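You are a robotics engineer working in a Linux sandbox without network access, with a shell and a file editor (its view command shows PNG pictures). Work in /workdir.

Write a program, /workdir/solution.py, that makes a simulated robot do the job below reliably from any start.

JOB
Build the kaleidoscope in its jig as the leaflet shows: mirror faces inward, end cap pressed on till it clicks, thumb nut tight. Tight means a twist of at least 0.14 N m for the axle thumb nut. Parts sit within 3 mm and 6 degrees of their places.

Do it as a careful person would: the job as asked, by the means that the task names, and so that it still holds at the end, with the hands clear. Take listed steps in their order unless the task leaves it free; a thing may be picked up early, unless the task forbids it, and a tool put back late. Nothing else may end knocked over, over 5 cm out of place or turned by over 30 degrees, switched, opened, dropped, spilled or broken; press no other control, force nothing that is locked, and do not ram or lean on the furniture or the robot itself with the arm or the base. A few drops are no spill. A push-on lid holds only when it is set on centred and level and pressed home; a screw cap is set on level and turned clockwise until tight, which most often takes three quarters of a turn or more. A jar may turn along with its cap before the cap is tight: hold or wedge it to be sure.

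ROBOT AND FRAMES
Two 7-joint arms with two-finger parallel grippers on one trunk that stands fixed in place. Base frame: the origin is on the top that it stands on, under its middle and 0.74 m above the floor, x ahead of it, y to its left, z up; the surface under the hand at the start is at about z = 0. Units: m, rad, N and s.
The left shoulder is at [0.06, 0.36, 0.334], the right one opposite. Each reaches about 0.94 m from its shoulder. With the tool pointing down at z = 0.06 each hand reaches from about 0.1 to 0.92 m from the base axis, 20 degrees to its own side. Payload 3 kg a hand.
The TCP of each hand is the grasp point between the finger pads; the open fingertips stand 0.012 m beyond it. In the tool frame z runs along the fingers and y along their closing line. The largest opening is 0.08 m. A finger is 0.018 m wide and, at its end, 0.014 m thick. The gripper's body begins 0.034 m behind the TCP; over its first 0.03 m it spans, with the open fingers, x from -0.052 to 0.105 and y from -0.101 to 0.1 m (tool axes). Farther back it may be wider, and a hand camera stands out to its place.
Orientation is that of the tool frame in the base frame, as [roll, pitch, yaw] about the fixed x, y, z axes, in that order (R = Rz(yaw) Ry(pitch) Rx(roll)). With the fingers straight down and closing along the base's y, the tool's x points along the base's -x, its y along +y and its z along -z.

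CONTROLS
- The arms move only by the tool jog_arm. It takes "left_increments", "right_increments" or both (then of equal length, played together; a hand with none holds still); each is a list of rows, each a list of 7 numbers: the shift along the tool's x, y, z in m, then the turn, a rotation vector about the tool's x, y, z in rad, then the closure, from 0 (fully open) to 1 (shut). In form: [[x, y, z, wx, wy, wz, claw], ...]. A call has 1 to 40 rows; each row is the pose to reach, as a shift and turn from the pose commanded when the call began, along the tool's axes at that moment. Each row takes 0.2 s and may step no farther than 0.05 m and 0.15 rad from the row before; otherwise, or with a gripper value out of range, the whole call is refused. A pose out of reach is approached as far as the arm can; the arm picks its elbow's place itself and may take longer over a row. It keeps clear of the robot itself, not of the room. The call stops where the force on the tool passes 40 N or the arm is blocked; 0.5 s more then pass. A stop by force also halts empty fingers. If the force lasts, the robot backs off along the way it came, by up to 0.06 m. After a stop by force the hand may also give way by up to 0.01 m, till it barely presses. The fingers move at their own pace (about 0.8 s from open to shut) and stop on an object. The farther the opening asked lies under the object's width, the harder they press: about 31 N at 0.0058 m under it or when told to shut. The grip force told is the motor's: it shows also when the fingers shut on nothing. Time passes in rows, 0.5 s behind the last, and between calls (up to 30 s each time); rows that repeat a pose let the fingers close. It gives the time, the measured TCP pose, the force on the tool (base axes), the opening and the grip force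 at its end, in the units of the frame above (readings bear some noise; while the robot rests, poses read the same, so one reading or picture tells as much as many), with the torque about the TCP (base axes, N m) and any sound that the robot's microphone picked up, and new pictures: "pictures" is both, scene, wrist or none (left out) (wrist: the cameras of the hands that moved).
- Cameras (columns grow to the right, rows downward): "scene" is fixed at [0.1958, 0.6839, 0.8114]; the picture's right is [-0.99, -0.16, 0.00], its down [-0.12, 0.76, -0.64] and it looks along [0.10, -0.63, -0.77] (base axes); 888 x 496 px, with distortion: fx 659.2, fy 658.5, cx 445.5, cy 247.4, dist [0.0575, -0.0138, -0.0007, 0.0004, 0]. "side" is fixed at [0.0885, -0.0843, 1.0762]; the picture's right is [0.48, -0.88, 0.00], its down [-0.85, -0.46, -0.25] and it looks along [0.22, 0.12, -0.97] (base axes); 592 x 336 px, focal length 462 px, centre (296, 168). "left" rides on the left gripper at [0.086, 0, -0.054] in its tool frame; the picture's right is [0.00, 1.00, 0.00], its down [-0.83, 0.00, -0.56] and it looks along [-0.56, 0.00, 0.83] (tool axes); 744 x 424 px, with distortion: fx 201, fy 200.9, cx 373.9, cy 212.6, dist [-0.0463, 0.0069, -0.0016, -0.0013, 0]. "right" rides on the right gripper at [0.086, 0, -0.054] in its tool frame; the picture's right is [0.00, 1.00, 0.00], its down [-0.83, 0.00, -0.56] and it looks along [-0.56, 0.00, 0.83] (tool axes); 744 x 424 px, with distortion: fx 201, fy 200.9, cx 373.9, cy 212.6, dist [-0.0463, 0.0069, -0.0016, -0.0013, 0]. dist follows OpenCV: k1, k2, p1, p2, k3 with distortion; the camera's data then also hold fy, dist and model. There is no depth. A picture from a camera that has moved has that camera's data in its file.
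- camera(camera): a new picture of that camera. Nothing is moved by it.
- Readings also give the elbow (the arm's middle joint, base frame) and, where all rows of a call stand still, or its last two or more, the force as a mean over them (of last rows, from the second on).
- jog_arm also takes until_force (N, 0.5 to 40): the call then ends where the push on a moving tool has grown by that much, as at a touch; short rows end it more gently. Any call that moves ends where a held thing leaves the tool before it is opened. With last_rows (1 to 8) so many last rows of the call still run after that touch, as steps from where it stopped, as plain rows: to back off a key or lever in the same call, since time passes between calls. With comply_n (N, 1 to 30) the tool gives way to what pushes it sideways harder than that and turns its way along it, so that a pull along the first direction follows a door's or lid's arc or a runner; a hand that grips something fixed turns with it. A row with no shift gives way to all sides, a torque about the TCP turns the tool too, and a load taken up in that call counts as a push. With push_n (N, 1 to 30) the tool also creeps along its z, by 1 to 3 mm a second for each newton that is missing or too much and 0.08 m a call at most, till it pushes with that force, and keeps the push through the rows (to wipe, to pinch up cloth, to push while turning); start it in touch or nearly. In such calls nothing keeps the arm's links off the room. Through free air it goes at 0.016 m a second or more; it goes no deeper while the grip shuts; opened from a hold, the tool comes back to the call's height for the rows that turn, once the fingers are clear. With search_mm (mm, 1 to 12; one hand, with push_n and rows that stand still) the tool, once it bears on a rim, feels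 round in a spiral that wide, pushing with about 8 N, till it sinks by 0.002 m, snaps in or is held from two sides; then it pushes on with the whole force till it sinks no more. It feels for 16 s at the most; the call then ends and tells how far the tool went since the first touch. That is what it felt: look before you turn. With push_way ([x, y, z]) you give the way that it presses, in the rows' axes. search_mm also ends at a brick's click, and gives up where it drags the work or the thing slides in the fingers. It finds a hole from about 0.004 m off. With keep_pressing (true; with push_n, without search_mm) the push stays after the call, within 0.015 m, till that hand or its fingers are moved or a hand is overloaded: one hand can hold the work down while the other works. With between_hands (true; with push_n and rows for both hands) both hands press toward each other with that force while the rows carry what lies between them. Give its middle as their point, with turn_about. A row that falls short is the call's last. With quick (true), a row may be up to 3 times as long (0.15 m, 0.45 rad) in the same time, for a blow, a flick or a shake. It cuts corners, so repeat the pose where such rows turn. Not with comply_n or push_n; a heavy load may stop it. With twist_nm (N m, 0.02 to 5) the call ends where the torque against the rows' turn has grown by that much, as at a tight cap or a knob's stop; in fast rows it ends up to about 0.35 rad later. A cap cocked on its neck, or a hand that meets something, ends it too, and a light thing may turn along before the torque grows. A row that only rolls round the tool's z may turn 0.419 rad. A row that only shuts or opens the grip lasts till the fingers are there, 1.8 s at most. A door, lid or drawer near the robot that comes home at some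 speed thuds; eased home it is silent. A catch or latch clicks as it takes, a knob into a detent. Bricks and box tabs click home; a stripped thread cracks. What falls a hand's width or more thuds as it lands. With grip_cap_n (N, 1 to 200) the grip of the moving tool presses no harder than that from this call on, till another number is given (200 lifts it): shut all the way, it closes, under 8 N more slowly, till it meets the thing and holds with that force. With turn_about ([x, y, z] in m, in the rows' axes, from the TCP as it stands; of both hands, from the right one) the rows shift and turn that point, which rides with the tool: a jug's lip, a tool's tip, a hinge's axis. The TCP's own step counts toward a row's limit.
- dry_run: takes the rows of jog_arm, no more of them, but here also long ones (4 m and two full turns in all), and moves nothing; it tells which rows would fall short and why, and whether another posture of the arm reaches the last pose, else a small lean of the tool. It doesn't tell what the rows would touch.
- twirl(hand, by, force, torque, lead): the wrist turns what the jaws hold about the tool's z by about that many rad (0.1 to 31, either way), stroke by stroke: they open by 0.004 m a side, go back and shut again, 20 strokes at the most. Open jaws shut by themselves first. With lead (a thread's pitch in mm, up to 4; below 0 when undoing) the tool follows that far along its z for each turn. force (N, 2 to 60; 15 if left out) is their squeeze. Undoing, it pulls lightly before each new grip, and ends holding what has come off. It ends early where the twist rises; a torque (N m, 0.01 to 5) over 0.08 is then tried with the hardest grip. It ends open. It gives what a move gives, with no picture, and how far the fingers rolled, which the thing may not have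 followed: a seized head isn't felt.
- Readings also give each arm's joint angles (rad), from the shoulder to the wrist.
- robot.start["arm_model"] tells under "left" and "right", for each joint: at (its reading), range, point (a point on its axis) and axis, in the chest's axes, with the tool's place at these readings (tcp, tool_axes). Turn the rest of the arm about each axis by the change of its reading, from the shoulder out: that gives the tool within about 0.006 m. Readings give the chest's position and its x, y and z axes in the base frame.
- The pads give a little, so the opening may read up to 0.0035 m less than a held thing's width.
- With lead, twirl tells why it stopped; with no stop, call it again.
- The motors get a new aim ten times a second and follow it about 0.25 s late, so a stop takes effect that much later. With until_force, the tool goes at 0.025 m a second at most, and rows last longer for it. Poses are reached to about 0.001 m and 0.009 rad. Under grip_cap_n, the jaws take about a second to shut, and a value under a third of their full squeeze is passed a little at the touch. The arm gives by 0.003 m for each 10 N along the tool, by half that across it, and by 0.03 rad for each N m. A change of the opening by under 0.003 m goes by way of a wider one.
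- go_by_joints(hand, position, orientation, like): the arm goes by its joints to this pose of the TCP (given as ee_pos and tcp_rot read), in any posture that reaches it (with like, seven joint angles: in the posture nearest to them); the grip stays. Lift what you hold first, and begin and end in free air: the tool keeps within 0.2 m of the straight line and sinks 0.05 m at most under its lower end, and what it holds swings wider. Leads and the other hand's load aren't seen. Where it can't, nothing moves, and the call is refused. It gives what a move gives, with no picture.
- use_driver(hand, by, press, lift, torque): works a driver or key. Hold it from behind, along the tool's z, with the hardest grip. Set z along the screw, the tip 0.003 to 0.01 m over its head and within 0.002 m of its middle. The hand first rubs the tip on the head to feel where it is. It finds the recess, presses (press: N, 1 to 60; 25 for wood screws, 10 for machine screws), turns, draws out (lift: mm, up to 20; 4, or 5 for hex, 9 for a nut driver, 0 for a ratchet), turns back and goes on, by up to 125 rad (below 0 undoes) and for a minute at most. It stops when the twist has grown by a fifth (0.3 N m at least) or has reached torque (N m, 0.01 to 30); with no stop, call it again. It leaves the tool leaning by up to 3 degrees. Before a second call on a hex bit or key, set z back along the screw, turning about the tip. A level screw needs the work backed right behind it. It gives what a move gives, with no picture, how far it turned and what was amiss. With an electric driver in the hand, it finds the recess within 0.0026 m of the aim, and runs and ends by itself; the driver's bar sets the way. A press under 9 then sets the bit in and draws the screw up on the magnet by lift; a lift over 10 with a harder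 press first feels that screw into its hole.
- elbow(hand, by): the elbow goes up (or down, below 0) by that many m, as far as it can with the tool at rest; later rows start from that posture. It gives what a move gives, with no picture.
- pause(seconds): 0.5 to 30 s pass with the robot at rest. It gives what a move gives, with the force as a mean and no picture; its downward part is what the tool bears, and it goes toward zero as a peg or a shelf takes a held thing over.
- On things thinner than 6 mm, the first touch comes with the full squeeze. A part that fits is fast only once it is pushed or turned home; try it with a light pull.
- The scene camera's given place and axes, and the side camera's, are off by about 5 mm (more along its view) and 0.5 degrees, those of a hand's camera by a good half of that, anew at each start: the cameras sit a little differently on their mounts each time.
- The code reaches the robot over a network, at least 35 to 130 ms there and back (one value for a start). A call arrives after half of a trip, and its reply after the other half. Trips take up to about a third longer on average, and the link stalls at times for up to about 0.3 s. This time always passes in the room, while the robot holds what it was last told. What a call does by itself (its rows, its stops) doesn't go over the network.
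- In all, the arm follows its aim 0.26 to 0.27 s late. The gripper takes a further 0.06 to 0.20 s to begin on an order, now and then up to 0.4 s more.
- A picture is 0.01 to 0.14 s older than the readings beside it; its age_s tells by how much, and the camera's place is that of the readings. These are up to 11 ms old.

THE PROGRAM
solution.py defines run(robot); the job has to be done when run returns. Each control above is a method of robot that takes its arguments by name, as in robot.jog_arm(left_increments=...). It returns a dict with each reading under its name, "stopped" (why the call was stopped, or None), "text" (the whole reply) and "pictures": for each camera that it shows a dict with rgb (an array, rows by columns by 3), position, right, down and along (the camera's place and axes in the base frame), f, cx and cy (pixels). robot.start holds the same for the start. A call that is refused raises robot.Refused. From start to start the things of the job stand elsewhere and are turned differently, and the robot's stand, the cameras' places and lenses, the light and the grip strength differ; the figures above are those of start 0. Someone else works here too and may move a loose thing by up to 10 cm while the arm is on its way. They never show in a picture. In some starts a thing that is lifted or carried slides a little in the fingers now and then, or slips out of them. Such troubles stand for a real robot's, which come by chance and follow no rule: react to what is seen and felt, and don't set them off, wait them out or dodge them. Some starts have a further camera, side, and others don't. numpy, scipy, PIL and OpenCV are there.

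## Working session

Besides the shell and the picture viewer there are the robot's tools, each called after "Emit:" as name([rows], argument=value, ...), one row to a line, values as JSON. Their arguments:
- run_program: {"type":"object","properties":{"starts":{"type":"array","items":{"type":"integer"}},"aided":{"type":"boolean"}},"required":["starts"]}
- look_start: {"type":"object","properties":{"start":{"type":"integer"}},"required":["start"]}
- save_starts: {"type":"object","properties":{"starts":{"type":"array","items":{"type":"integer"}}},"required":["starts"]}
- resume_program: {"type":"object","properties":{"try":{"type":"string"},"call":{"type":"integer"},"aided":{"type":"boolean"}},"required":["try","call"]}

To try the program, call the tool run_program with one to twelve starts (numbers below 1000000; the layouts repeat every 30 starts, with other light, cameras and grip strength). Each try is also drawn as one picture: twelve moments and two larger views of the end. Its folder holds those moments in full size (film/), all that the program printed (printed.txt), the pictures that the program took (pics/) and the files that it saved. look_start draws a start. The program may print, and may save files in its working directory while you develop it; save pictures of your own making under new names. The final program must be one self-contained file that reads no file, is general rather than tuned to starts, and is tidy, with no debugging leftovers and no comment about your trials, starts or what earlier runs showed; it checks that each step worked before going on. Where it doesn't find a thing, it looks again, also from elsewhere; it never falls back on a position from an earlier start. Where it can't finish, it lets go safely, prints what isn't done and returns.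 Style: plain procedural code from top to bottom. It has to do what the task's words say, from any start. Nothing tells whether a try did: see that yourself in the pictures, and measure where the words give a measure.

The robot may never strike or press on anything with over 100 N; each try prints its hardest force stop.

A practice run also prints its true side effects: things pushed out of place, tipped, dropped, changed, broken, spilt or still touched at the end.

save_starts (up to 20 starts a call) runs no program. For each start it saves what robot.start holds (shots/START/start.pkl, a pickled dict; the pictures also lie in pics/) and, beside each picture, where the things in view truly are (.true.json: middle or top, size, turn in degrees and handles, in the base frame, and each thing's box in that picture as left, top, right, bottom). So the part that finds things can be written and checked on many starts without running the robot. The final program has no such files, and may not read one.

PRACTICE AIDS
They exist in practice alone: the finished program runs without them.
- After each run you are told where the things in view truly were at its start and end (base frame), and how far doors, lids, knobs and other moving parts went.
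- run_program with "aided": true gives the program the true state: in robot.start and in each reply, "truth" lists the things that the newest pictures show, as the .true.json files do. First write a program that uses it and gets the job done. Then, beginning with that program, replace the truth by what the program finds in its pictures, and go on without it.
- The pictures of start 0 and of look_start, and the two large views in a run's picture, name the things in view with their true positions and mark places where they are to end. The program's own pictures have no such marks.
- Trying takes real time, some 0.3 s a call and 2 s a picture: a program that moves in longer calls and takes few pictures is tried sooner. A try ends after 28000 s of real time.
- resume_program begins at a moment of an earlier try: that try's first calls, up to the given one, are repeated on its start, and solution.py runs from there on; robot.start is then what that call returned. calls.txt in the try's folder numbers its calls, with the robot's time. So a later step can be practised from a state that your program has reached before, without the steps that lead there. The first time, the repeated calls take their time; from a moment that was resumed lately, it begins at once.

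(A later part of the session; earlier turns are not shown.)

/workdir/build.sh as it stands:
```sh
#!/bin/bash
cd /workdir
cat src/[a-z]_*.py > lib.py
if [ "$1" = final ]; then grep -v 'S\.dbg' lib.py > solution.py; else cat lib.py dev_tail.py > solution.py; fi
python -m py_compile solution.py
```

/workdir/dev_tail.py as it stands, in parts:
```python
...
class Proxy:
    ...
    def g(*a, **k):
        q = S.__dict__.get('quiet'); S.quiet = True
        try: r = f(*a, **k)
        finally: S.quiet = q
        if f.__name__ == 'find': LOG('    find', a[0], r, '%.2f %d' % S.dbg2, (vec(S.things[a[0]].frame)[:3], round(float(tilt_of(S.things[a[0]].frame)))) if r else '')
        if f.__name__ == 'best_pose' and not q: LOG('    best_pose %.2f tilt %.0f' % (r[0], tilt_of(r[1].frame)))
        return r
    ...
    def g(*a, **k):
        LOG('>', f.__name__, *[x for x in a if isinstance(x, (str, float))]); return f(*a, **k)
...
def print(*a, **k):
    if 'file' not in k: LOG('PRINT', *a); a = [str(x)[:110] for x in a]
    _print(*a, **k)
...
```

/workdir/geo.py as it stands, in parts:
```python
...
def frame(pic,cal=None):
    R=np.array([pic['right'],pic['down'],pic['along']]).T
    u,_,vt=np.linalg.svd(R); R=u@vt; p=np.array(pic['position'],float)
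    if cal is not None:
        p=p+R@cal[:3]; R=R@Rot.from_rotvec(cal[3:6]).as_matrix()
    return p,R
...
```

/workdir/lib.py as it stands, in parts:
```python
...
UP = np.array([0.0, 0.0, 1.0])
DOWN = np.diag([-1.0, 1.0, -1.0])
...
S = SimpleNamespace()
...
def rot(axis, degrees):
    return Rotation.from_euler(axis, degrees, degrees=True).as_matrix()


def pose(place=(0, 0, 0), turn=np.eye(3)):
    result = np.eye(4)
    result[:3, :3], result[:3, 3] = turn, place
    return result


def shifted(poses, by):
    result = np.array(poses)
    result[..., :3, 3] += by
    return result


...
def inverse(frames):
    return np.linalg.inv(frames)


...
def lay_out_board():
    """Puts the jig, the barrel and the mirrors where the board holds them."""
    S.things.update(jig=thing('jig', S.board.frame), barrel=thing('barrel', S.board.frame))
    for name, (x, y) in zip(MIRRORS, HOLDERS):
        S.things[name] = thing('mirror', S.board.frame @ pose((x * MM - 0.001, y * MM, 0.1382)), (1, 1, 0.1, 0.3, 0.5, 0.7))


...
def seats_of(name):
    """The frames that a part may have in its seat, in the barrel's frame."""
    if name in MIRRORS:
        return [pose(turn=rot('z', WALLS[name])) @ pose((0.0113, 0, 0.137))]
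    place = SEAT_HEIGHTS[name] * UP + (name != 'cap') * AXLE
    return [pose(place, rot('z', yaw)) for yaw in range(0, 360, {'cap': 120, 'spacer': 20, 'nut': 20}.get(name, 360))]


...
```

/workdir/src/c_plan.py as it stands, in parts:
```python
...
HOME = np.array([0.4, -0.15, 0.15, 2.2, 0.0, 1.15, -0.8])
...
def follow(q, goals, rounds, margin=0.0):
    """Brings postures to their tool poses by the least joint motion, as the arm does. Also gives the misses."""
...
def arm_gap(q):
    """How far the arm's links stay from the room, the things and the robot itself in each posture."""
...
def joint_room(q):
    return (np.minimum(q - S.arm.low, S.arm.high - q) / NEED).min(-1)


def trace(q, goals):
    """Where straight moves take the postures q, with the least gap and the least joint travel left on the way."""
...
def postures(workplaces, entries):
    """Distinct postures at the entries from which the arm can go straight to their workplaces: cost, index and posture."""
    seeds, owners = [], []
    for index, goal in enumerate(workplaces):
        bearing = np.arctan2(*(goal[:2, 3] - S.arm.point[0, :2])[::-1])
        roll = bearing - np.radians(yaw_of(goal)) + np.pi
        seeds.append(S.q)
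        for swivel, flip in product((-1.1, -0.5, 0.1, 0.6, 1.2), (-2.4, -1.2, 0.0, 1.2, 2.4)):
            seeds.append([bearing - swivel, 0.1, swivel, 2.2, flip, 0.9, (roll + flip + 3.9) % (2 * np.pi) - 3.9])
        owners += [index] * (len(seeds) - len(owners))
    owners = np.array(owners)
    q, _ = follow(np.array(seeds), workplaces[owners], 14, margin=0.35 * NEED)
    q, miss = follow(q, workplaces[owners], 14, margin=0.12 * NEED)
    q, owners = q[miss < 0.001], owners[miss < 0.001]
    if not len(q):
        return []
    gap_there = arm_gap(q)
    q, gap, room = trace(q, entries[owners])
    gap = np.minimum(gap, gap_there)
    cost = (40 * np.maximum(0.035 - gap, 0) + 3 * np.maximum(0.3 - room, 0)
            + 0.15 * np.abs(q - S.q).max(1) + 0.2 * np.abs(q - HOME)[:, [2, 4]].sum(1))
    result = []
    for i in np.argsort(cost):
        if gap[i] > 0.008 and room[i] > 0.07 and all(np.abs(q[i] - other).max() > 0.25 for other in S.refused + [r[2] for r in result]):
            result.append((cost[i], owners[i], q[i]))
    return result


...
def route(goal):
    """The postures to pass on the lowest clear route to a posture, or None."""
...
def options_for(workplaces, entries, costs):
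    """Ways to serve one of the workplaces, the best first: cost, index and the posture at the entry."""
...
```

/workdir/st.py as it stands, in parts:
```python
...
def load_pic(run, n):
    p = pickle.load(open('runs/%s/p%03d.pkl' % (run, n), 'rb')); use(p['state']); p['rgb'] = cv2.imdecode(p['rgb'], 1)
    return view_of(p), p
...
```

```bash
cd /workdir && cat > t1.py <<'E'
from st import *
v,p=load_pic('030_start0',17)
S.width=0.031
for B in ((.32,.07),(.32,.02),(.32,-.03),(.32,-.08),(.32,-.13),(.37,.07),(.37,.02),(.37,-.03),(.37,-.13)):
  S.things={}; S.board.frame=pose((*B,0)); lay_out_board(); 
  for name,leans in (('mirror 1',(30,)),('mirror 2',(-20,)),('mirror 3',(-20,-10))):
    item=S.things.pop(name)
    for lean in leans:
      gr=pose((0, 0, 0.001), rot('z', 180) @ rot('y', lean) @ DOWN)
      S.held=None; S.q=HOME; w=(item.frame@gr)[None]
      o=options_for(w,shifted(w,.06*UP),np.zeros(1))
      S.q=o[0][2]; S.held=item; S.grip=inverse(gr)
      works=S.things['barrel'].frame@np.array(seats_of(name))@gr
      o2=options_for(works,shifted(works,0.125*UP),np.zeros(1))
      s=''
      for c,i,q in o2[:1]:
        r=route(q); t=trace(q[None],works[0]); s+=' %.2f %s -> %s gap %.3f room %.2f %s'%(c,q,t[0][0][4:],t[1][0],t[2][0],None if r is None else len(r))
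      print(B,name[-1],lean,'%.1f'%o[0][0],len(o2),s)
E
python t1.py
```

```text
(0.32, 0.07) 1 30 0.3 7  0.29 [ 0.99 -0.09  0.1   2.44 -0.76  0.69 -1.47] -> [-1.12  0.52 -1.1 ] gap 0.033 room 1.09 4
(0.32, 0.07) 2 -20 0.3 5  0.33 [ 0.91 -0.19  0.13  2.61  0.08  0.38 -0.08] -> [-0.06  0.    0.02] gap 0.037 room 0.58 3
(0.32, 0.07) 3 -20 0.2 1  1.52 [ 2.52  0.48 -1.47  2.15  0.19  1.13  1.96] -> [0.37 0.88 1.91] gap 0.037 room 0.12 2
(0.32, 0.07) 3 -10 0.2 1  1.45 [ 2.59  0.46 -1.58  2.21  0.35  1.04  1.84] -> [0.54 0.79 1.76] gap 0.029 room 0.24 2
(0.32, 0.02) 1 30 0.3 6  0.28 [ 0.87 -0.23  0.16  2.59 -0.74  0.63 -1.53] -> [-1.23  0.47 -1.05] gap 0.033 room 1.05 4
(0.32, 0.02) 2 -20 0.3 4  0.34 [ 0.88 -0.32  0.1   2.73  0.15  0.38 -0.19] -> [ 0.46 -0.03 -0.45] gap 0.037 room 0.55 3
(0.32, 0.02) 3 -20 0.2 1  1.58 [ 2.75  0.45 -1.72  2.31  0.16  1.07  1.94] -> [0.27 0.78 1.94] gap 0.037 room 0.11 3
(0.32, 0.02) 3 -10 0.2 0 
(0.32, -0.03) 1 30 0.3 5  0.28 [ 0.81 -0.36  0.15  2.73 -0.72  0.58 -1.61] -> [-1.33  0.41 -1.02] gap 0.033 room 0.74 4
(0.32, -0.03) 2 -20 0.3 4  0.34 [ 0.79 -0.46  0.14  2.85  0.26  0.42 -0.35] -> [ 0.93 -0.02 -0.9 ] gap 0.038 room 0.37 3
(0.32, -0.03) 3 -20 0.3 0 
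(0.32, -0.03) 3 -10 0.2 0 
(0.32, -0.08) 1 30 0.3 6  0.27 [ 0.72 -0.51  0.16  2.87 -0.67  0.53 -1.73] -> [-1.44  0.33 -1.  ] gap 0.033 room 0.39 4
(0.32, -0.08) 2 -20 0.3 4  0.54 [ 0.2  -0.73  0.7   2.89  0.9   0.68 -0.88] -> [ 1.37  0.07 -1.34] gap 0.037 room 0.29 3
(0.32, -0.08) 3 -20 0.3 1  0.85 [-0.18 -0.72  1.13  2.58  0.35  1.06  1.65] -> [0.38 0.68 1.76] gap 0.037 room 0.32 1
(0.32, -0.08) 3 -10 0.2 1  1.06 [-0.06 -0.63  0.97  2.62  0.4   1.    1.6 ] -> [0.28 0.56 1.77] gap 0.029 room 0.30 1
(0.32, -0.13) 1 30 0.3 3  0.94 [ 1.49 -0.83 -0.71  2.92 -1.23  0.97 -1.48] -> [-1.68  0.53 -0.99] gap 0.029 room 0.25 3
(0.32, -0.13) 2 -20 0.3 1  1.11 [ 0.02 -0.95  0.77  2.96  1.04  0.89 -1.08] -> [ 1.56  0.32 -1.53] gap 0.037 room 0.10 3
(0.32, -0.13) 3 -20 0.3 1  0.81 [-0.04 -0.74  0.95  2.71  0.29  1.02  1.62] -> [0.23 0.59 1.8 ] gap 0.037 room 0.27 1
(0.32, -0.13) 3 -10 0.2 1  0.99 [ 0.15 -0.63  0.7   2.75  0.27  0.96  1.62] -> [0.11 0.5  1.82] gap 0.029 room 0.26 1
(0.37, 0.07) 1 30 0.3 8  0.29 [ 0.91 -0.03  0.09  2.37 -0.77  0.65 -1.55] -> [-1.13  0.48 -1.18] gap 0.033 room 1.06 4
(0.37, 0.07) 2 -20 0.2 6  0.32 [ 0.79 -0.11  0.16  2.52  0.13  0.39 -0.21] -> [ 0.11  0.04 -0.21] gap 0.037 room 0.62 3
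(0.37, 0.07) 3 -20 0.2 1  1.59 [ 2.3   0.47 -1.34  2.07  0.16  1.11  1.91] -> [0.34 0.87 1.86] gap 0.029 room 0.17 1
(0.37, 0.07) 3 -10 0.2 1  1.46 [ 2.31  0.35 -1.37  2.14  0.22  1.02  1.87] -> [0.46 0.78 1.74] gap 0.029 room 0.23 1
(0.37, 0.02) 1 30 0.3 5  0.30 [ 0.85 -0.15  0.08  2.51 -0.78  0.59 -1.59] -> [-1.24  0.43 -1.13] gap 0.033 room 1.00 4
(0.37, 0.02) 2 -20 0.3 7  0.34 [ 0.8  -0.23  0.09  2.64  0.19  0.39 -0.32] -> [ 0.54  0.02 -0.62] gap 0.037 room 0.60 3
(0.37, 0.02) 3 -20 0.2 1  1.12 [ 2.51  0.54 -1.59  2.23  0.25  1.07  1.79] -> [0.4  0.81 1.77] gap 0.036 room 0.28 3
(0.37, 0.02) 3 -10 0.2 1  1.60 [ 2.64  0.26 -1.72  2.29  0.11  0.96  1.89] -> [0.33 0.68 1.78] gap 0.029 room 0.15 1
(0.37, -0.03) 1 30 0.3 5  0.30 [ 0.76 -0.26  0.09  2.65 -0.78  0.53 -1.66] -> [-1.36  0.38 -1.09] gap 0.033 room 0.95 4
(0.37, -0.03) 2 -20 0.3 3  0.33 [ 0.67 -0.34  0.15  2.74  0.32  0.42 -0.49] -> [ 0.9   0.03 -0.99] gap 0.037 room 0.61 3
(0.37, -0.03) 3 -20 0.3 1  1.36 [ 2.67  0.55 -1.78  2.37  0.24  1.03  1.73] -> [0.32 0.72 1.77] gap 0.037 room 0.24 5
(0.37, -0.03) 3 -10 0.2 0 
(0.37, -0.13) 1 30 0.4 6  0.29 [ 0.47 -0.52  0.19  2.9  -0.6   0.39 -1.97] -> [-1.64  0.21 -0.99] gap 0.033 room 0.31 4
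(0.37, -0.13) 2 -20 0.3 7  0.43 [ 0.17 -0.62  0.49  2.88  0.76  0.63 -1.  ] -> [ 1.27  0.13 -1.48] gap 0.037 room 0.31 3
(0.37, -0.13) 3 -20 0.3 1  0.81 [-0.23 -0.64  1.02  2.63  0.23  0.95  1.59] -> [0.11 0.56 1.79] gap 0.037 room 0.29 1
(0.37, -0.13) 3 -10 0.2 1  1.03 [-0.14 -0.57  0.87  2.65  0.32  0.93  1.5 ] -> [0.07 0.5  1.75] gap 0.029 room 0.33 1
```

```bash
cd /workdir && cat > t1.py <<'E'
from st import *
v,p=load_pic('030_start0',17)
S.width=0.031
rng=np.random.default_rng(0)
for B in ((.32,.07),(.32,.02),(.32,-.03),(.32,-.08),(.32,-.13),(.37,.07),(.37,-.03),(.37,-.13)):
  S.things={}; S.board.frame=pose((*B,0)); lay_out_board(); 
  for name,leans in (('mirror 3',(-30,-20,-10)),):
    item=S.things.pop(name)
    for lean in leans:
      gr=pose((0, 0, 0.001), rot('z', 180) @ rot('y', lean) @ DOWN)
      w=(S.things['barrel'].frame@np.array(seats_of(name))@gr)[0]
      q=rng.uniform(S.arm.low,S.arm.high,(1500,7))
      q,m=follow(q,w,40,margin=0.05); q=q[m<.001]
      g0=arm_gap(q); q2,g,r=trace(q,shifted(w,.125*UP)); g=np.minimum(g,g0); r=np.minimum(r,joint_room(q))
      sc=np.minimum(g/0.03,r/0.3)
      out=''
      for fam in (q[:,6]>0,q[:,6]<0):
        if fam.any():
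          i=np.flatnonzero(fam)[sc[fam].argmax()]; out+=' | %s g%.3f r%.2f'%(q2[i],g[i],r[i])
      print(B,lean,out)
E
python t1.py
```

```text
(0.32, 0.07) -30  | [-0.69 -0.58  1.74  2.07  0.12  1.23  2.  ] g0.009 r0.07 | [-0.03  1.26  1.74  1.95 -1.3   2.12 -3.31] g0.047 r0.34
(0.32, 0.07) -20  | [-0.61 -0.58  1.63  2.14  0.3   1.15  1.88] g0.016 r0.19 | [-0.14  1.29  1.78  2.03 -1.29  1.97 -3.32] g0.037 r0.33
(0.32, 0.07) -10  | [-0.56 -0.53  1.55  2.21  0.43  1.07  1.79] g0.029 r0.29 | [-0.27  1.26  1.78  2.11 -1.23  1.75 -3.36] g0.029 r0.29
(0.32, 0.02) -30  | [-0.49 -0.58  1.54  2.24  0.12  1.17  1.95] g0.014 r0.11 | [-0.19  1.25  1.79  2.11 -1.26  2.1  -3.29] g0.047 r0.35
(0.32, 0.02) -20  | [-0.44 -0.61  1.44  2.3   0.32  1.11  1.81] g0.025 r0.26 | [-0.31  1.28  1.82  2.19 -1.25  1.94 -3.32] g0.037 r0.32
(0.32, 0.02) -10  | [-0.35 -0.51  1.33  2.36  0.4   1.03  1.75] g0.029 r0.31 | [-0.42  1.32  1.85  2.26 -1.24  1.79 -3.36] g0.029 r0.29
(0.32, -0.03) -30  | [-0.34 -0.67  1.37  2.4   0.19  1.13  1.85] g0.018 r0.18 | [-0.34  1.28  1.85  2.26 -1.25  2.11 -3.29] g0.047 r0.36
(0.32, -0.03) -20  | [-0.3  -0.67  1.28  2.45  0.35  1.08  1.72] g0.037 r0.32 | [-0.46  1.33  1.89  2.33 -1.24  1.97 -3.33] g0.037 r0.32
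(0.32, -0.03) -10  | [-0.27 -0.66  1.2   2.49  0.52  1.05  1.59] g0.029 r0.47 | [-0.57  1.38  1.9   2.39 -1.24  1.83 -3.37] g0.029 r0.27
(0.32, -0.08) -30  | [-0.23 -0.77  1.24  2.54  0.24  1.1   1.74] g0.028 r0.25 | [-0.5   1.32  1.91  2.4  -1.24  2.12 -3.31] g0.047 r0.34
(0.32, -0.08) -20  | [-0.23 -0.8   1.18  2.57  0.44  1.09  1.58] g0.037 r0.45 | [ 2.53 -1.38 -1.2   2.46 -1.23  1.99 -3.36] g0.037 r0.29
(0.32, -0.08) -10  | [-0.07 -0.63  0.97  2.62  0.41  1.    1.6 ] g0.029 r0.34 | [-0.73  1.44  1.96  2.51 -1.23  1.85 -3.41] g0.029 r0.23
(0.32, -0.13) -30  | [-0.17 -0.88  1.15  2.67  0.3   1.08  1.62] g0.036 r0.35 | [-0.67  1.37  1.97  2.53 -1.23  2.15 -3.35] g0.047 r0.30
(0.32, -0.13) -20  | [-0.2  -0.93  1.1   2.69  0.51  1.1   1.44] g0.037 r0.59 | [-0.78  1.43  2.    2.58 -1.22  2.01 -3.41] g0.037 r0.24
(0.32, -0.13) -10  | [ 0.11 -0.65  0.73  2.74  0.3   0.97  1.6 ] g0.029 r0.29 | [ 2.26 -1.52 -1.13  2.62 -1.22  1.9  -3.47] g0.029 r0.18
(0.37, 0.07) -30  | [-0.88 -0.57  1.85  2.01  0.08  1.21  1.96] g0.013 r0.11 | [-0.04  1.36  1.77  1.88 -1.44  2.2  -3.41] g0.047 r0.24
(0.37, 0.07) -20  | [-0.83 -0.51  1.77  2.07  0.2   1.12  1.88] g0.024 r0.20 | [-0.15  1.37  1.8   1.95 -1.39  2.04 -3.42] g0.037 r0.23
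(0.37, 0.07) -10  | [-0.79 -0.46  1.71  2.13  0.34  1.04  1.78] g0.029 r0.30 | [-0.25  1.41  1.82  2.02 -1.36  1.88 -3.43] g0.029 r0.21
(0.37, -0.03) -30  | [-0.54 -0.68  1.46  2.33  0.2   1.09  1.76] g0.028 r0.28 | [-0.35  1.38  1.85  2.19 -1.37  2.19 -3.39] g0.047 r0.25
(0.37, -0.03) -20  | [-0.5  -0.64  1.38  2.37  0.34  1.05  1.65] g0.037 r0.41 | [-0.45  1.41  1.88  2.25 -1.35  2.05 -3.43] g0.037 r0.22
(0.37, -0.03) -10  | [-0.42 -0.53  1.27  2.41  0.4   0.99  1.6 ] g0.029 r0.45 | [ 2.59 -1.46 -1.25  2.3  -1.33  1.9  -3.46] g0.029 r0.18
(0.37, -0.13) -30  | [-0.38 -0.82  1.23  2.6   0.29  1.01  1.55] g0.045 r0.43 | [-0.66  1.45  1.95  2.45 -1.36  2.22 -3.46] g0.047 r0.19
(0.37, -0.13) -20  | [-0.36 -0.8   1.15  2.61  0.44  1.01  1.42] g0.037 r0.60 | [ 2.38 -1.52 -1.17  2.49 -1.34  2.1  -3.5 ] g0.037 r0.14
(0.37, -0.13) -10  | [-0.15 -0.58  0.89  2.64  0.33  0.94  1.49] g0.029 r0.36 | [ 2.27 -1.55 -1.17  2.52 -1.3   1.95 -3.57] g0.029 r0.08
```

```bash
cd /workdir && python - <<'E'
s=open('src/c_plan.py').read()
s=s.replace("""    seeds, owners = [], []
""","""    seeds, owners, random = [], [], np.random.default_rng(len(S.refused))
""")
s=s.replace("""        owners += [index] * (len(seeds) - len(owners))
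""","""        seeds += list(random.uniform(S.arm.low, S.arm.high, (300 // len(workplaces) ** 2, 7)) * (0.5, 1, 0.8, 1, 0.7, 1, 1))
        owners += [index] * (len(seeds) - len(owners))
""")
open('src/c_plan.py','w').write(s)
E
./build.sh; cat > t1.py <<'E'
from st import *
import time
v,p=load_pic('030_start0',17)
S.width=0.031
for B in ((.32,.07),(.32,.02),(.32,-.03),(.32,-.08),(.32,-.13),(.37,.07),(.37,.02),(.37,-.03),(.37,-.13)):
  S.things={}; S.board.frame=pose((*B,0)); lay_out_board(); 
  for name,leans in (('mirror 1',(30,)),('mirror 2',(-20,)),('mirror 3',(-20,))):
    item=S.things.pop(name)
    for lean in leans:
      t0=time.time()
      gr=pose((0, 0, 0.001), rot('z', 180) @ rot('y', lean) @ DOWN)
      S.held=None; S.q=HOME; w=(item.frame@gr)[None]
      o=options_for(w,shifted(w,.06*UP),np.zeros(1))
      S.q=o[0][2]; S.held=item; S.grip=inverse(gr)
      works=S.things['barrel'].frame@np.array(seats_of(name))@gr
      o2=options_for(works,shifted(works,0.125*UP),np.zeros(1))
      s=''
      for c,i,q in o2[:1]:
        r=route(q); t=trace(q[None],works[0]); s+=' %.2f %s -> %s gap %.3f room %.2f %s'%(c,q,t[0][0][4:],t[1][0],t[2][0],None if r is None else len(r))
      if name[-1]=='3': print(B,name[-1],lean,'%.1f'%o[0][0],len(o2),s,'%.1fs'%(time.time()-t0))
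E
python t1.py
```

```text
(0.32, 0.07) 3 -20 0.2 5  0.78 [-0.15  1.23  1.76  2.03 -1.25  1.92 -3.33] -> [-1.44  1.77 -3.28] gap 0.037 room 0.32 3 0.6s
(0.32, 0.02) 3 -20 0.2 5  0.83 [-0.31  1.27  1.82  2.19 -1.24  1.94 -3.33] -> [-1.45  1.78 -3.28] gap 0.037 room 0.33 4 0.9s
(0.32, -0.03) 3 -20 0.3 5  0.85 [-0.46  1.31  1.88  2.33 -1.23  1.95 -3.34] -> [-1.47  1.79 -3.29] gap 0.037 room 0.32 4 0.9s
(0.32, -0.08) 3 -20 0.3 6  0.82 [ 2.52 -1.36 -1.2   2.46 -1.22  1.97 -3.36] -> [-1.49  1.82 -3.32] gap 0.037 room 0.29 3 0.5s
(0.32, -0.13) 3 -20 0.3 6  0.80 [-0.03 -0.73  0.95  2.71  0.28  1.02  1.63] -> [0.21 0.59 1.82] gap 0.037 room 0.26 1 0.5s
(0.37, 0.07) 3 -20 0.2 4  1.05 [-0.16  1.29  1.76  1.96 -1.34  1.97 -3.43] -> [-1.51  1.82 -3.38] gap 0.037 room 0.23 3 0.6s
(0.37, 0.02) 3 -20 0.2 6  1.01 [-0.63 -0.53  1.55  2.23  0.23  1.07  1.8 ] -> [0.38 0.81 1.78] gap 0.037 room 0.27 1 0.5s
(0.37, -0.03) 3 -20 0.3 6  0.88 [-0.46 -0.54  1.35  2.37  0.22  1.02  1.75] -> [0.3  0.71 1.79] gap 0.037 room 0.28 1 0.5s
(0.37, -0.13) 3 -20 0.3 5  0.80 [-0.2  -0.61  1.    2.63  0.2   0.95  1.61] -> [0.04 0.56 1.85] gap 0.037 room 0.23 1 0.5s
```

```bash
cd /workdir && python - <<'E'
s=open('src/c_plan.py').read()
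s=s.replace("""            + 0.15 * np.abs(q - S.q).max(1) + 0.2 * np.abs(q - HOME)[:, [2, 4]].sum(1))""","""            + 0.15 * np.abs(q - S.q).max(1) + 0.2 * np.abs(q - HOME)[:, [2, 4]].sum(1) + np.maximum(np.abs(q[:, 0]) - 1.6, 0))""")
open('src/c_plan.py','w').write(s)
E
./build.sh; echo '{"state":"030_start0","step":"mirror 3"}' > dev.json; sed -n 73,76p runs/030_start0/calls.txt
```

```text
73 111.2 s jog_arm
74 113.9 s jog_arm
75 114.0 s camera
76 115.7 s jog_arm
```

Emit:
resume_program(try="030_start0", call=75, aided=true)

```text
start 0: the program ran to its end; ended at 748 s after 288 calls; force stops 0; side effects: none; picture: runs/031_start0/film.png
truly, at the start (base frame, m): mirror strip middle [0.299, 0.2, 0.077], turned -90.0 degrees; mirror strip middle [0.299, 0.265, 0.077], turned -90.0 degrees; mirror strip middle [0.299, 0.33, 0.077], turned -90.0 degrees; red colour wheel middle [0.404, -0.181, 0.019], turned -122.0 degrees; green colour wheel middle [0.243, -0.295, 0.018], turned 57.0 degrees; black spacer middle [0.408, 0.086, 0.017], turned 41.0 degrees; brass end cap middle [0.352, 0.173, 0.024], turned -109.0 degrees; axle thumb nut middle [0.245, 0.033, 0.019], turned 123.0 degrees; kaleidoscope leaflet middle [0.622, 0.023, 0.133], turned -88.0 degrees; kaleidoscope barrel middle [0.317, 0.07, 0.106], turned -90.0 degrees; kaleidoscope work board middle [0.32, 0.07, 0.021], turned -90.0 degrees
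truly, at the end (base frame, m): mirror strip middle [0.332, 0.07, 0.076], turned -90.0 degrees; mirror strip middle [0.313, 0.06, 0.076], turned 149.0 degrees; mirror strip middle [0.313, 0.081, 0.076], turned 30.0 degrees; red colour wheel middle [0.342, 0.07, 0.158], turned -90.0 degrees; green colour wheel middle [0.342, 0.07, 0.182], turned -90.0 degrees; black spacer middle [0.342, 0.07, 0.17], turned 19.0 degrees; brass end cap middle [0.324, 0.063, 0.134], turned 30.0 degrees; axle thumb nut middle [0.342, 0.07, 0.197], turned -73.0 degrees; kaleidoscope barrel middle [0.317, 0.07, 0.106], turned -90.0 degrees; kaleidoscope work board middle [0.32, 0.07, 0.021], turned -90.0 degrees; kaleidoscope leaflet middle [0.622, 0.023, 0.133], turned -88.0 degrees; label middle [0.249, 0.8, 0.075], turned -90.0 degrees; label feeder middle [0.286, 0.8, 0.038], turned -90.0 degrees
The kaleidoscope is built.
```

```bash
cd /workdir && cat > lg.sh <<'E'
#!/bin/bash
# compact log: drops plain moves and truth lines
grep -v "^  [0-9]* go_ .*[0-9]   $" runs/$1/log.txt | grep -v "^      truth kal" | sed -e 's/\[ *[-0-9. ]*\] w/w/' -e "s/{'until_force': \([0-9.]*\)}/u\1/" -e 's/  */ /g' | cut -c1-${2:-170}
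E
chmod +x lg.sh; ./lg.sh 031_start0 | head -230
```

```text
=== STEP mirror 3 after call 75
> pick mirror 3
 76 jog t116/260 [314.9 60. 195. ] w44.2 F [0.3, -0.1, -0.6] 0.0 
 81 PIC 1
 fit mirror 0.98 136 moved [ 0.26 -0.2 -0.1 -0.02 -0.51 1.34] at [298.77 330.52 138.1 ] 
 82 jog t125/277 [298.7 330.4 168.3] w44.2 F [0.4, -0.2, 0.6] -0.01 u4 
 83 PIC 2
 fit mirror 0.99 175 moved [-1.53 -0.13 0.05 0.11 -0.43 -1.13] at [297.24 330.35 138.14] 
 84 jog t127/281 [297.5 330.7 138.9] w44.2 F [-1.2, 0.4, -0.2] -0.05 u4 
 85 jog t129/287 [297.5 330.7 138.9] w31.0 F [0.4, 0.2, -0.6] 0.01 
 86 jog t132/296 [297.2 330.4 199. ] w31.0 F [0.7, -1.5, -0.3] 0.02 u10 
> carry_to_seat mirror 3 0.125
> line_up 0.111
 91 PIC 3
 truth mirror strip [0.315, 0.082, 0.201] 29.0 1 [0.14, 0.262]
 fit mirror 0.91 245 moved [ 0.57 -0.36 0.71 -0.47 -0.5 -0.14] at [314.87 82.23 262.25] 
 fit barrel 0.96 54 moved [-0.54 -0.97 0. 0. 0. 0.1 ] at [319.89 70.32 0. ] 
 92 jog t140/317 [315.1 80.1 247.3] w31.0 F [0.5, -0.7, -0.4] -0.01 u3 
 96 jog t144/327 [314.3 79.3 241.9] w31.0 F [0.4, -0.4, 0.5] 0.02 u2.5 STOP stopped in row 5 (right hand): touch
 97 jog t146/333 [315.1 79.6 258.3] w31.0 F [0.6, -0.4, -1.2] 0.0 u8 
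> line_up 0.111
 98 PIC 4
 truth mirror strip [0.315, 0.079, 0.197] 29.0 0 [0.136, 0.258]
 fit mirror 0.81 245 moved [ 0.26 -0.14 0. -0.04 0.03 0.05] at [315.26 80.32 258.24] 
 fit barrel 0.97 56 moved [0.15 0.07 0. 0. 0. 0.07] at [320.04 70.39 0. ] 
 99 jog t147/338 [315.2 80.8 248.5] w31.0 F [0.2, 0.5, 0.3] 0.03 u3 
 102 jog t151/346 [314.5 80.4 241.6] w31.0 F [0.5, 0.1, 0.0] -0.05 u2.5 STOP stopped in row 5 (right hand): touch
 103 jog t152/350 [313.6 79.8 257. ] w31.0 F [-0.7, 0.0, 0.0] -0.03 u8 
> line_up 0.111
 104 PIC 5
 truth mirror strip [0.314, 0.08, 0.195] 29.0 0 [0.134, 0.256]
 fit mirror 0.82 245 moved [ 0.72 0.06 0.09 -0. 0.14 0.06] at [313.36 81.12 257.03] 
 fit barrel 0.95 85 moved [-0.18 0.34 0. 0. 0. 0.88] at [319.86 70.73 0. ] 
 105 jog t154/355 [312.6 80.5 247.7] w31.0 F [-0.1, -0.2, -0.3] 0.0 u3 
 107 jog t157/365 [313.4 81.7 231.3] w31.0 F [0.3, -0.9, -0.4] 0.01 u2.5 
 108 jog t162/386 [313.6 80.9 148.5] w31.0 F [0.6, 0.6, 0.5] -0.01 u5 STOP stopped in row 23 (right hand): touch
 109 jog t164/391 [313.6 80.8 150.3] w31.0 F [0.3, 0.2, 0.0] 0.0 u8 
 110 jog t166/397 [313.5 80.9 150.3] w42.3 F [0.2, -0.7, 0.0] -0.01 
 111 jog t168/400 [313. 80.3 196.2] w42.3 F [-0.2, 0.2, -0.1] -0.03 u12 
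> seen_in_seat mirror 3
 112 PIC 6
 fit mirror 0.66 36 moved [-0.13 0.16 -0.75 0. 0. 0. ] at [314.1 80.3 136.25] 
=== STEP cap after call 112
> pick cap
 113 jog t172/408 [312.9 80.3 196.1] w38.1 F [0.2, 0.2, -0.4] 0.04 
 121 PIC 7
 fit cap 0.96 113 moved [-0.79 1.22 0. 0. 0. 0.06] at [359.56 170.45 12. ] 
 best_pose 0.94 tilt 0
 122 jog t185/431 [360.4 171.4 72.9] w38.1 F [-0.4, -0.4, -0.6] 0.0 u4 
 123 PIC 8
 fit cap 0.89 133 moved [-0.11 0.31 0. 0. 0. 0.06] at [359.28 170.28 12. ] 
 124 jog t187/436 [360. 171.7 44.5] w38.1 F [0.9, 0.7, 0.0] -0.01 u4 
 125 jog t190/442 [360.1 171.8 44.7] w24.7 F [0.5, 0.8, 0.7] 0.01 
 126 jog t193/452 [360.4 171.6 104.8] w24.7 F [-0.2, 0.2, -0.8] 0.0 u10 
> put_down
 127 PIC 9
 fit cap 0.73 114 moved [-0.26 1.4 0.32 -0.08 0.51 0.2 ] at [358.16 169.63 72.42] 
 136 PIC 10
 find green wheel False 0.00 0 
 137 jog t208/498 [ 301.7 -107.6 44.1] w24.7 F [-0.4, -0.1, -0.2] 0.02 u2 STOP stopped in row 15 (right hand): touch
 138 jog t210/502 [ 301.7 -107.7 44.1] w38.7 F [0.4, 0.3, -0.5] 0.0 
 139 jog t213/506 [ 300.9 -107.4 83.5] w38.7 F [0.4, 0.3, 0.3] -0.01 u12 
> pick cap
 140 jog t216/512 [ 300.8 -107.3 83.5] w38.7 F [-0.5, 0.1, -0.2] 0.02 
 143 PIC 11
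 fit cap 0.96 115 moved [ 1.08 -1.33 0. 0. 0. -0.46] at [ 300.34 -107.75 12. ] 
 best_pose 0.96 tilt 0
 find green wheel False 0.15 1 
 144 jog t221/522 [ 301.4 -107.3 73. ] w38.7 F [0.3, -0.1, 0.6] 0.01 u4 
 145 PIC 12
 fit cap 0.94 133 moved [-0.41 0.7 0. 0. 0. 0.23] at [ 299.64 -108.16 12. ] 
 146 jog t223/527 [ 300.5 -106.9 45.5] w38.7 F [0.2, 0.4, 0.7] 0.02 u4 
 147 jog t225/533 [ 300.5 -106.8 45.6] w24.8 F [-0.7, 0.1, 0.5] 0.02 
 148 jog t228/542 [ 300.1 -106.3 105.4] w24.8 F [0.5, 0.6, -0.9] -0.02 u10 
> carry_to_seat cap 0.09
> line_up 0.04
 157 PIC 13
 truth brass end cap [0.323, 0.064, 0.224] 30.0 0 [0.212, 0.236]
 fit cap 0.98 116 moved [-0.76 -0.09 0.18 0.28 -0.27 -0.48] at [320.19 71.8 212.59] 
 fit barrel 0.91 95 moved [-0.75 -0.13 0. 0. 0. -0.01] at [319.11 70.59 0. ] 
 158 jog t246/591 [317.1 68.7 195.1] w24.8 F [-0.1, 0.0, -1.5] 0.03 u3 
> line_up 0.02
 162 PIC 14
 truth brass end cap [0.323, 0.063, 0.174] 30.0 0 [0.162, 0.186]
 fit cap 0.97 116 moved [-0.04 0.22 0.18 -0.02 -0.12 0.1 ] at [319.52 70.75 161.97] 
 fit barrel 0.97 112 moved [-0.01 -0.07 0. 0. 0. 0.04] at [319.1 70.52 0. ] 
 163 jog t251/604 [316.9 69.5 175.4] w24.8 F [0.7, 0.2, 0.7] -0.03 u3 
 164 jog t254/614 [316.4 68.7 157.2] w24.8 F [0.9, 0.3, 0.3] 0.01 u3 STOP stopped in row 11 (right hand): touch
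 165 jog t255/622 [317.9 69.9 155.5] w24.8 F [0.2, -0.4, 0.9] 0.01 u14 {'heard': 'snap'} STOP stopped in row 6 (right hand): touch
 166 jog t257/628 [317.9 69.9 155.5] w35.3 F [-0.7, 0.2, -0.3] -0.01 
 167 jog t260/632 [318.1 68.7 199.8] w35.3 F [-0.5, 0.5, 0.5] -0.02 u12 
> seen_in_seat cap
 168 PIC 15
 fit cap 0.99 44 moved [-0.62 0.37 -0.04 0. 0. -0. ] at [319.73 70.88 121.96] 
=== STEP room for the wheels after call 168
> pick spacer
 169 jog t266/646 [318.2 68.7 199.7] w25.6 F [0.1, 0.8, 0.4] -0.02 
 180 PIC 16
 fit spacer 1.00 32 moved [-0.7 -0.26 0. 0. 0. 0. ] at [407.63 86.5 12. ] 
 best_pose 0.94 tilt 0
 find green wheel False 0.01 2 
 181 jog t283/677 [407.5 87.1 52.9] w25.6 F [-0.5, -0.3, -0.1] 0.01 u4 
 182 PIC 17
 fit spacer 1.00 41 moved [0.03 0.13 0. 0. 0. 0. ] at [407.66 86.63 12. ] 
 183 jog t286/682 [407.8 87.1 25.6] w25.6 F [-0.5, 0.5, -0.5] -0.01 u4 
 184 jog t288/688 [407.7 87.1 25.5] w12.2 F [-0.3, 0.0, -0.1] 0.04 
 185 jog t291/698 [407.8 87.2 84.7] w12.2 F [-0.2, 0.6, 1.1] 0.0 u10 
> put_down
 186 PIC 18
 fit spacer 1.00 24 moved [-0.45 1.1 0.17 -0.03 0.67 0. ] at [407.5 88.15 71.37] 
 197 PIC 19
 find green wheel True 0.73 1 (array([ 241.73, -294.78, 11.14]), 18)
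 198 jog t309/755 [ 320.8 -110.4 25.5] w12.2 F [0.4, -0.1, -0.4] -0.01 u2 STOP stopped in row 15 (right hand): touch
 199 jog t311/759 [ 320.8 -110.4 25.4] w26.5 F [-0.5, 0.2, 0.3] 0.0 
 200 jog t314/763 [ 321.3 -110.9 65.6] w26.5 F [-0.1, 0.1, 0.3] -0.02 u12 
> pick nut
 201 jog t318/773 [ 321.3 -110.8 65.6] w37.3 F [-0.9, 0.6, 0.1] 0.03 
 209 PIC 20
 fit nut 1.00 50 moved [ 0.01 -0.3 0. 0. 0. 0. ] at [245.13 33.54 12. ] 
 best_pose 0.96 tilt 0
 210 jog t332/796 [244.8 32.5 55.6] w37.3 F [0.1, 0.0, 0.4] 0.0 u4 
 211 PIC 21
 fit nut 0.99 64 moved [-0.17 -0.33 0. 0. 0. 0. ] at [244.96 33.21 12. ] 
 212 jog t334/802 [244.9 32.3 27.6] w37.3 F [-0.6, -0.4, 0.6] -0.02 u4 
 213 jog t336/808 [244.9 32.2 27.6] w23.7 F [0.4, -0.2, -0.4] 0.01 
 214 jog t339/818 [245.7 31.7 88.2] w23.7 F [-0.5, 0.6, -0.3] -0.01 u10 
> put_down
 215 PIC 22
 fit nut 1.00 54 moved [-0.1 0.34 0.52 -0.33 0.06 0. ] at [245.92 32.98 73.12] 
 224 PIC 23
 225 jog t358/875 [239.7 -68.5 27.5] w23.7 F [-1.1, 0.0, -0.6] -0.01 u2 STOP stopped in row 15 (right hand): touch
 226 jog t360/879 [239.7 -68.5 27.4] w37.9 F [-0.1, 0.2, 0.5] 0.02 
 227 jog t362/883 [239.8 -69. 68.3] w37.9 F [0.7, -0.5, 0.1] 0.01 u12 
=== STEP red wheel after call 227
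> pick red wheel
 228 jog t365/887 [239.7 -69. 68.2] w27.5 F [-0.3, 0.1, 0.6] 0.0 
 231 PIC 24
 fit red wheel 0.92 138 moved [-1.02 0.71 0. 0. 0. 0. ] at [ 404. -180.02 12. ] 
 best_pose 0.90 tilt 0
 232 jog t370/897 [ 404.3 -179.8 57.8] w27.5 F [0.5, 0.2, 0.2] 0.0 u4 
 233 PIC 25
 fit red wheel 0.88 152 moved [ 0.04 -0.02 0. 0. 0. 0. ] at [ 404.02 -180.06 12. ] 
 234 jog t372/902 [ 403.3 -179.9 30. ] w27.5 F [-0.6, 0.4, -0.7] 0.06 u4 
 235 jog t374/908 [ 403.3 -179.9 30.1] w14.5 F [0.9, 0.5, 0.5] 0.0 
 236 jog t378/919 [ 404. -180.5 90.4] w14.5 F [0.0, 0.1, -0.4] -0.01 u10 
> carry_to_seat red wheel 0.07450000000000001
> line_up 0.05350000000000002
 240 PIC 26
 truth red colour wheel [0.343, 0.07, 0.232] -89.0 0 [0.225, 0.239]
 fit red wheel 0.93 145 moved [-0.11 0.47 0.03 -1.42 -0.28 0. ] at [342.7 70.7 225.22] 
 fit barrel 0.72 50 moved [-0.5 -0.07 0. 0. 0. -0.73] at [318.6 70.45 0. ] 
 241 jog t385/939 [342.3 68.8 222.9] w14.5 F [0.2, -0.5, -0.4] -0.01 u3 
 243 jog t391/960 [342. 69.4 169.3] w14.5 F [-1.1, 1.1, 0.4] 0.0 u3 STOP stopped in row 21 (right hand): touch
 244 jog t393/965 [342. 69.4 169.3] w27.5 F [0.4, 0.2, -0.9] 0.01 
 245 jog t396/970 [341.4 69.6 223.8] w27.5 F [-1.4, 0.3, -0.6] -0.03 u12 
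> seen_in_seat red wheel
 246 PIC 27
 fit red wheel 0.98 134 moved [ 0.51 0.92 -0.35 0. 0. 0. ] at [342.12 71.18 150.65] 
=== STEP spacer after call 246
> pick spacer
 247 jog t399/978 [341.4 69.2 224.7] w26.2 F [0.2, -0.9, -0.1] 0.01 
 251 PIC 28
 fit spacer 1.00 32 moved [ 0.59 -0.36 0. 0. 0. 0. ] at [ 321.27 -109.79 12. ] 
 best_pose 0.94 tilt 0
 252 jog t406/990 [ 321. -109.7 54. ] w26.2 F [-0.3, 0.0, -1.0] 0.03 u4 
 253 PIC 29
 fit spacer 1.00 41 moved [ 0.14 -0.03 0. 0. 0. 0. ] at [ 321.4 -109.82 12. ] 
 254 jog t408/995 [ 321.6 -110. 25.7] w26.2 F [-0.1, -0.2, 0.3] 0.02 u4 
 255 jog t410/998 [ 321.6 -110. 25.7] w13.0 F [-0.1, -0.2, 0.2] -0.04 
 256 jog t413/1007 [ 321.8 -110.5 85.3] w13.0 F [-0.6, 0.4, 0.3] 0.0 u10 
> carry_to_seat spacer 0.0605
> line_up 0.03950000000000001
 260 PIC 30
 truth black spacer [0.341, 0.069, 0.231] 19.0 0 [0.225, 0.236]
 fit spacer 1.00 26 moved [-0.36 0.39 0.07 0.34 -0. -0. ] at [341.43 70.72 225.47] 
 fit barrel 0.58 71 moved [ 0.19 0.25 0. 0. 0. -0.55] at [318.8 70.7 0. ] 
 261 jog t420/1024 [340.8 69. 217.7] w13.0 F [0.1, -0.2, 0.1] 0.01 u3 
 265 jog t424/1034 [341.9 69.2 214. ] w13.0 F [0.3, -0.5, 0.2] -0.02 u3 STOP stopped in row 3 (right hand): touch
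 266 jog t431/1061 [343.3 70.7 178.6] w13.0 F [0.2, 0.4, -0.7] 0.02 {'push_n': 4, 'search_mm': 4} {'the right tool went since the first touch': [0.0008, 0.001, -0.0355]} 
 267 jog t432/1065 [343.5 70.9 178.5] w13.0 F [-0.5, 0.3, 0.0] 0.01 u3 STOP stopped in row 2 (right hand): touch
 268 jog t434/1069 [343.5 70.9 178.5] w25.9 F [0.6, 0.3, -0.2] 0.03 
 269 jog t436/1073 [342.6 70.9 224.1] w25.9 F [0.5, 0.4, -0.1] 0.03 u12 
> seen_in_seat spacer
 270 PIC 31
 fit spacer 1.00 16 moved [0.84 0.2 0.76 0. 0. 0. ] at [342.46 70.17 165.76] 
=== STEP green wheel after call 270
> pick green wheel
 271 jog t439/1079 [342.6 70.9 223.9] w27.9 F [0.4, 0.1, -0.7] -0.02 
 275 PIC 32
 fit green wheel 0.93 100 moved [-0.46 -2.85 -0.99 0.88 -1.05 0. ] at [ 243.61 -292.38 10.9 ] 
 best_pose 0.84 tilt 17
 276 jog t447/1096 [ 247.1 -298.8 59.3] w27.9 F [-0.6, -0.9, 0.6] -0.02 u4 
 277 PIC 33
 fit green wheel 0.87 103 moved [ 0.24 0.14 -0.26 -1.03 1.11 0. ] at [ 243.33 -292.3 10.65] 
 278 jog t449/1101 [ 245.4 -299.2 31.4] w27.9 F [-0.3, -0.8, 0.2] -0.01 u4 
 279 jog t451/1106 [ 245.4 -299.3 31.5] w14.5 F [-0.4, -1.0, 0.3] 0.02 
 280 jog t454/1116 [ 245.6 -299.4 89.8] w14.5 F [-0.3, -0.5, -1.0] -0.01 u10 
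> put_down
 281 PIC 34
 fit green wheel 0.88 117 moved [ 0.12 -0.77 0.2 -1.16 -0.09 0. ] at [ 243.91 -291.41 69.48] 
 284 PIC 35
 285 jog t461/1141 [ 362.7 -129. 33.9] w14.4 F [-0.4, 0.3, -0.2] -0.03 u2 STOP stopped in row 15 (right hand): touch
 286 jog t463/1146 [ 362.7 -129. 33.9] w28.1 F [0.5, -0.2, 0.9] 0.0 
 287 jog t466/1151 [ 362.7 -129.7 73.6] w28.1 F [-0.8, 0.5, 0.4] 0.01 u12 
> pick green wheel
 288 jog t468/1155 [ 362.7 -129.7 73.6] w28.1 F [1.1, 0.1, -0.2] 0.0 
 292 PIC 36
 fit green wheel 0.70 137 moved [-1. 0.77 0. 0. 0. 0. ] at [ 361.18 -130.09 12. ] 
 best_pose 0.70 tilt 0
 293 jog t475/1169 [ 361.2 -130.5 58.6] w28.1 F [-0.4, 0.1, 0.5] 0.03 u4 
 294 PIC 37
 fit green wheel 0.70 158 moved [ 0.91 -0.96 0. 0. 0. 0. ] at [ 360.36 -129.05 12. ] 
 295 jog t478/1174 [ 360.3 -129.4 30.1] w28.1 F [-0.3, -0.8, -0.4] -0.01 u4 
 296 jog t479/1181 [ 360.2 -129.4 30. ] w15.3 F [-0.2, -0.3, -0.2] -0.02 
 297 jog t483/1191 [ 360.1 -130.3 91. ] w15.3 F [-0.2, -0.4, 0.0] 0.0 u10 
> carry_to_seat green wheel 0.05050000000000002
> line_up 0.029500000000000026
 304 PIC 38
 truth green colour wheel [0.341, 0.071, 0.233] -91.0 0 [0.226, 0.24]
 fit green wheel 0.87 142 moved [-0.96 1.24 -0.35 -0.16 -1.52 0. ] at [340.37 71.67 225.25] 
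 fit barrel 1.00 10 moved [0.9 1.78 0. 0. 0. 0.31] at [319.52 72.21 0. ] 
 305 jog t495/1229 [343.1 69. 222.8] w15.3 F [-0.9, 0.3, -0.8] 0.01 u3 
 306 jog t498/1240 [343.1 69.6 193.1] w15.3 F [0.5, 0.0, 0.4] 0.0 u3 STOP stopped in row 13 (right hand): touch
 307 jog t500/1244 [343.1 69.6 193.1] w27.1 F [-0.1, 0.5, 0.5] 0.01 
 308 jog t503/1248 [342.3 70. 239.4] w27.1 F [0.4, 0.8, -0.2] 0.01 u12 
> seen_in_seat green wheel
 309 PIC 39
 fit green wheel 0.89 147 moved [-0.26 0.92 -1.63 0. 0. 0. ] at [341.35 71.19 173.37] 
=== STEP nut after call 309
> pick nut
```

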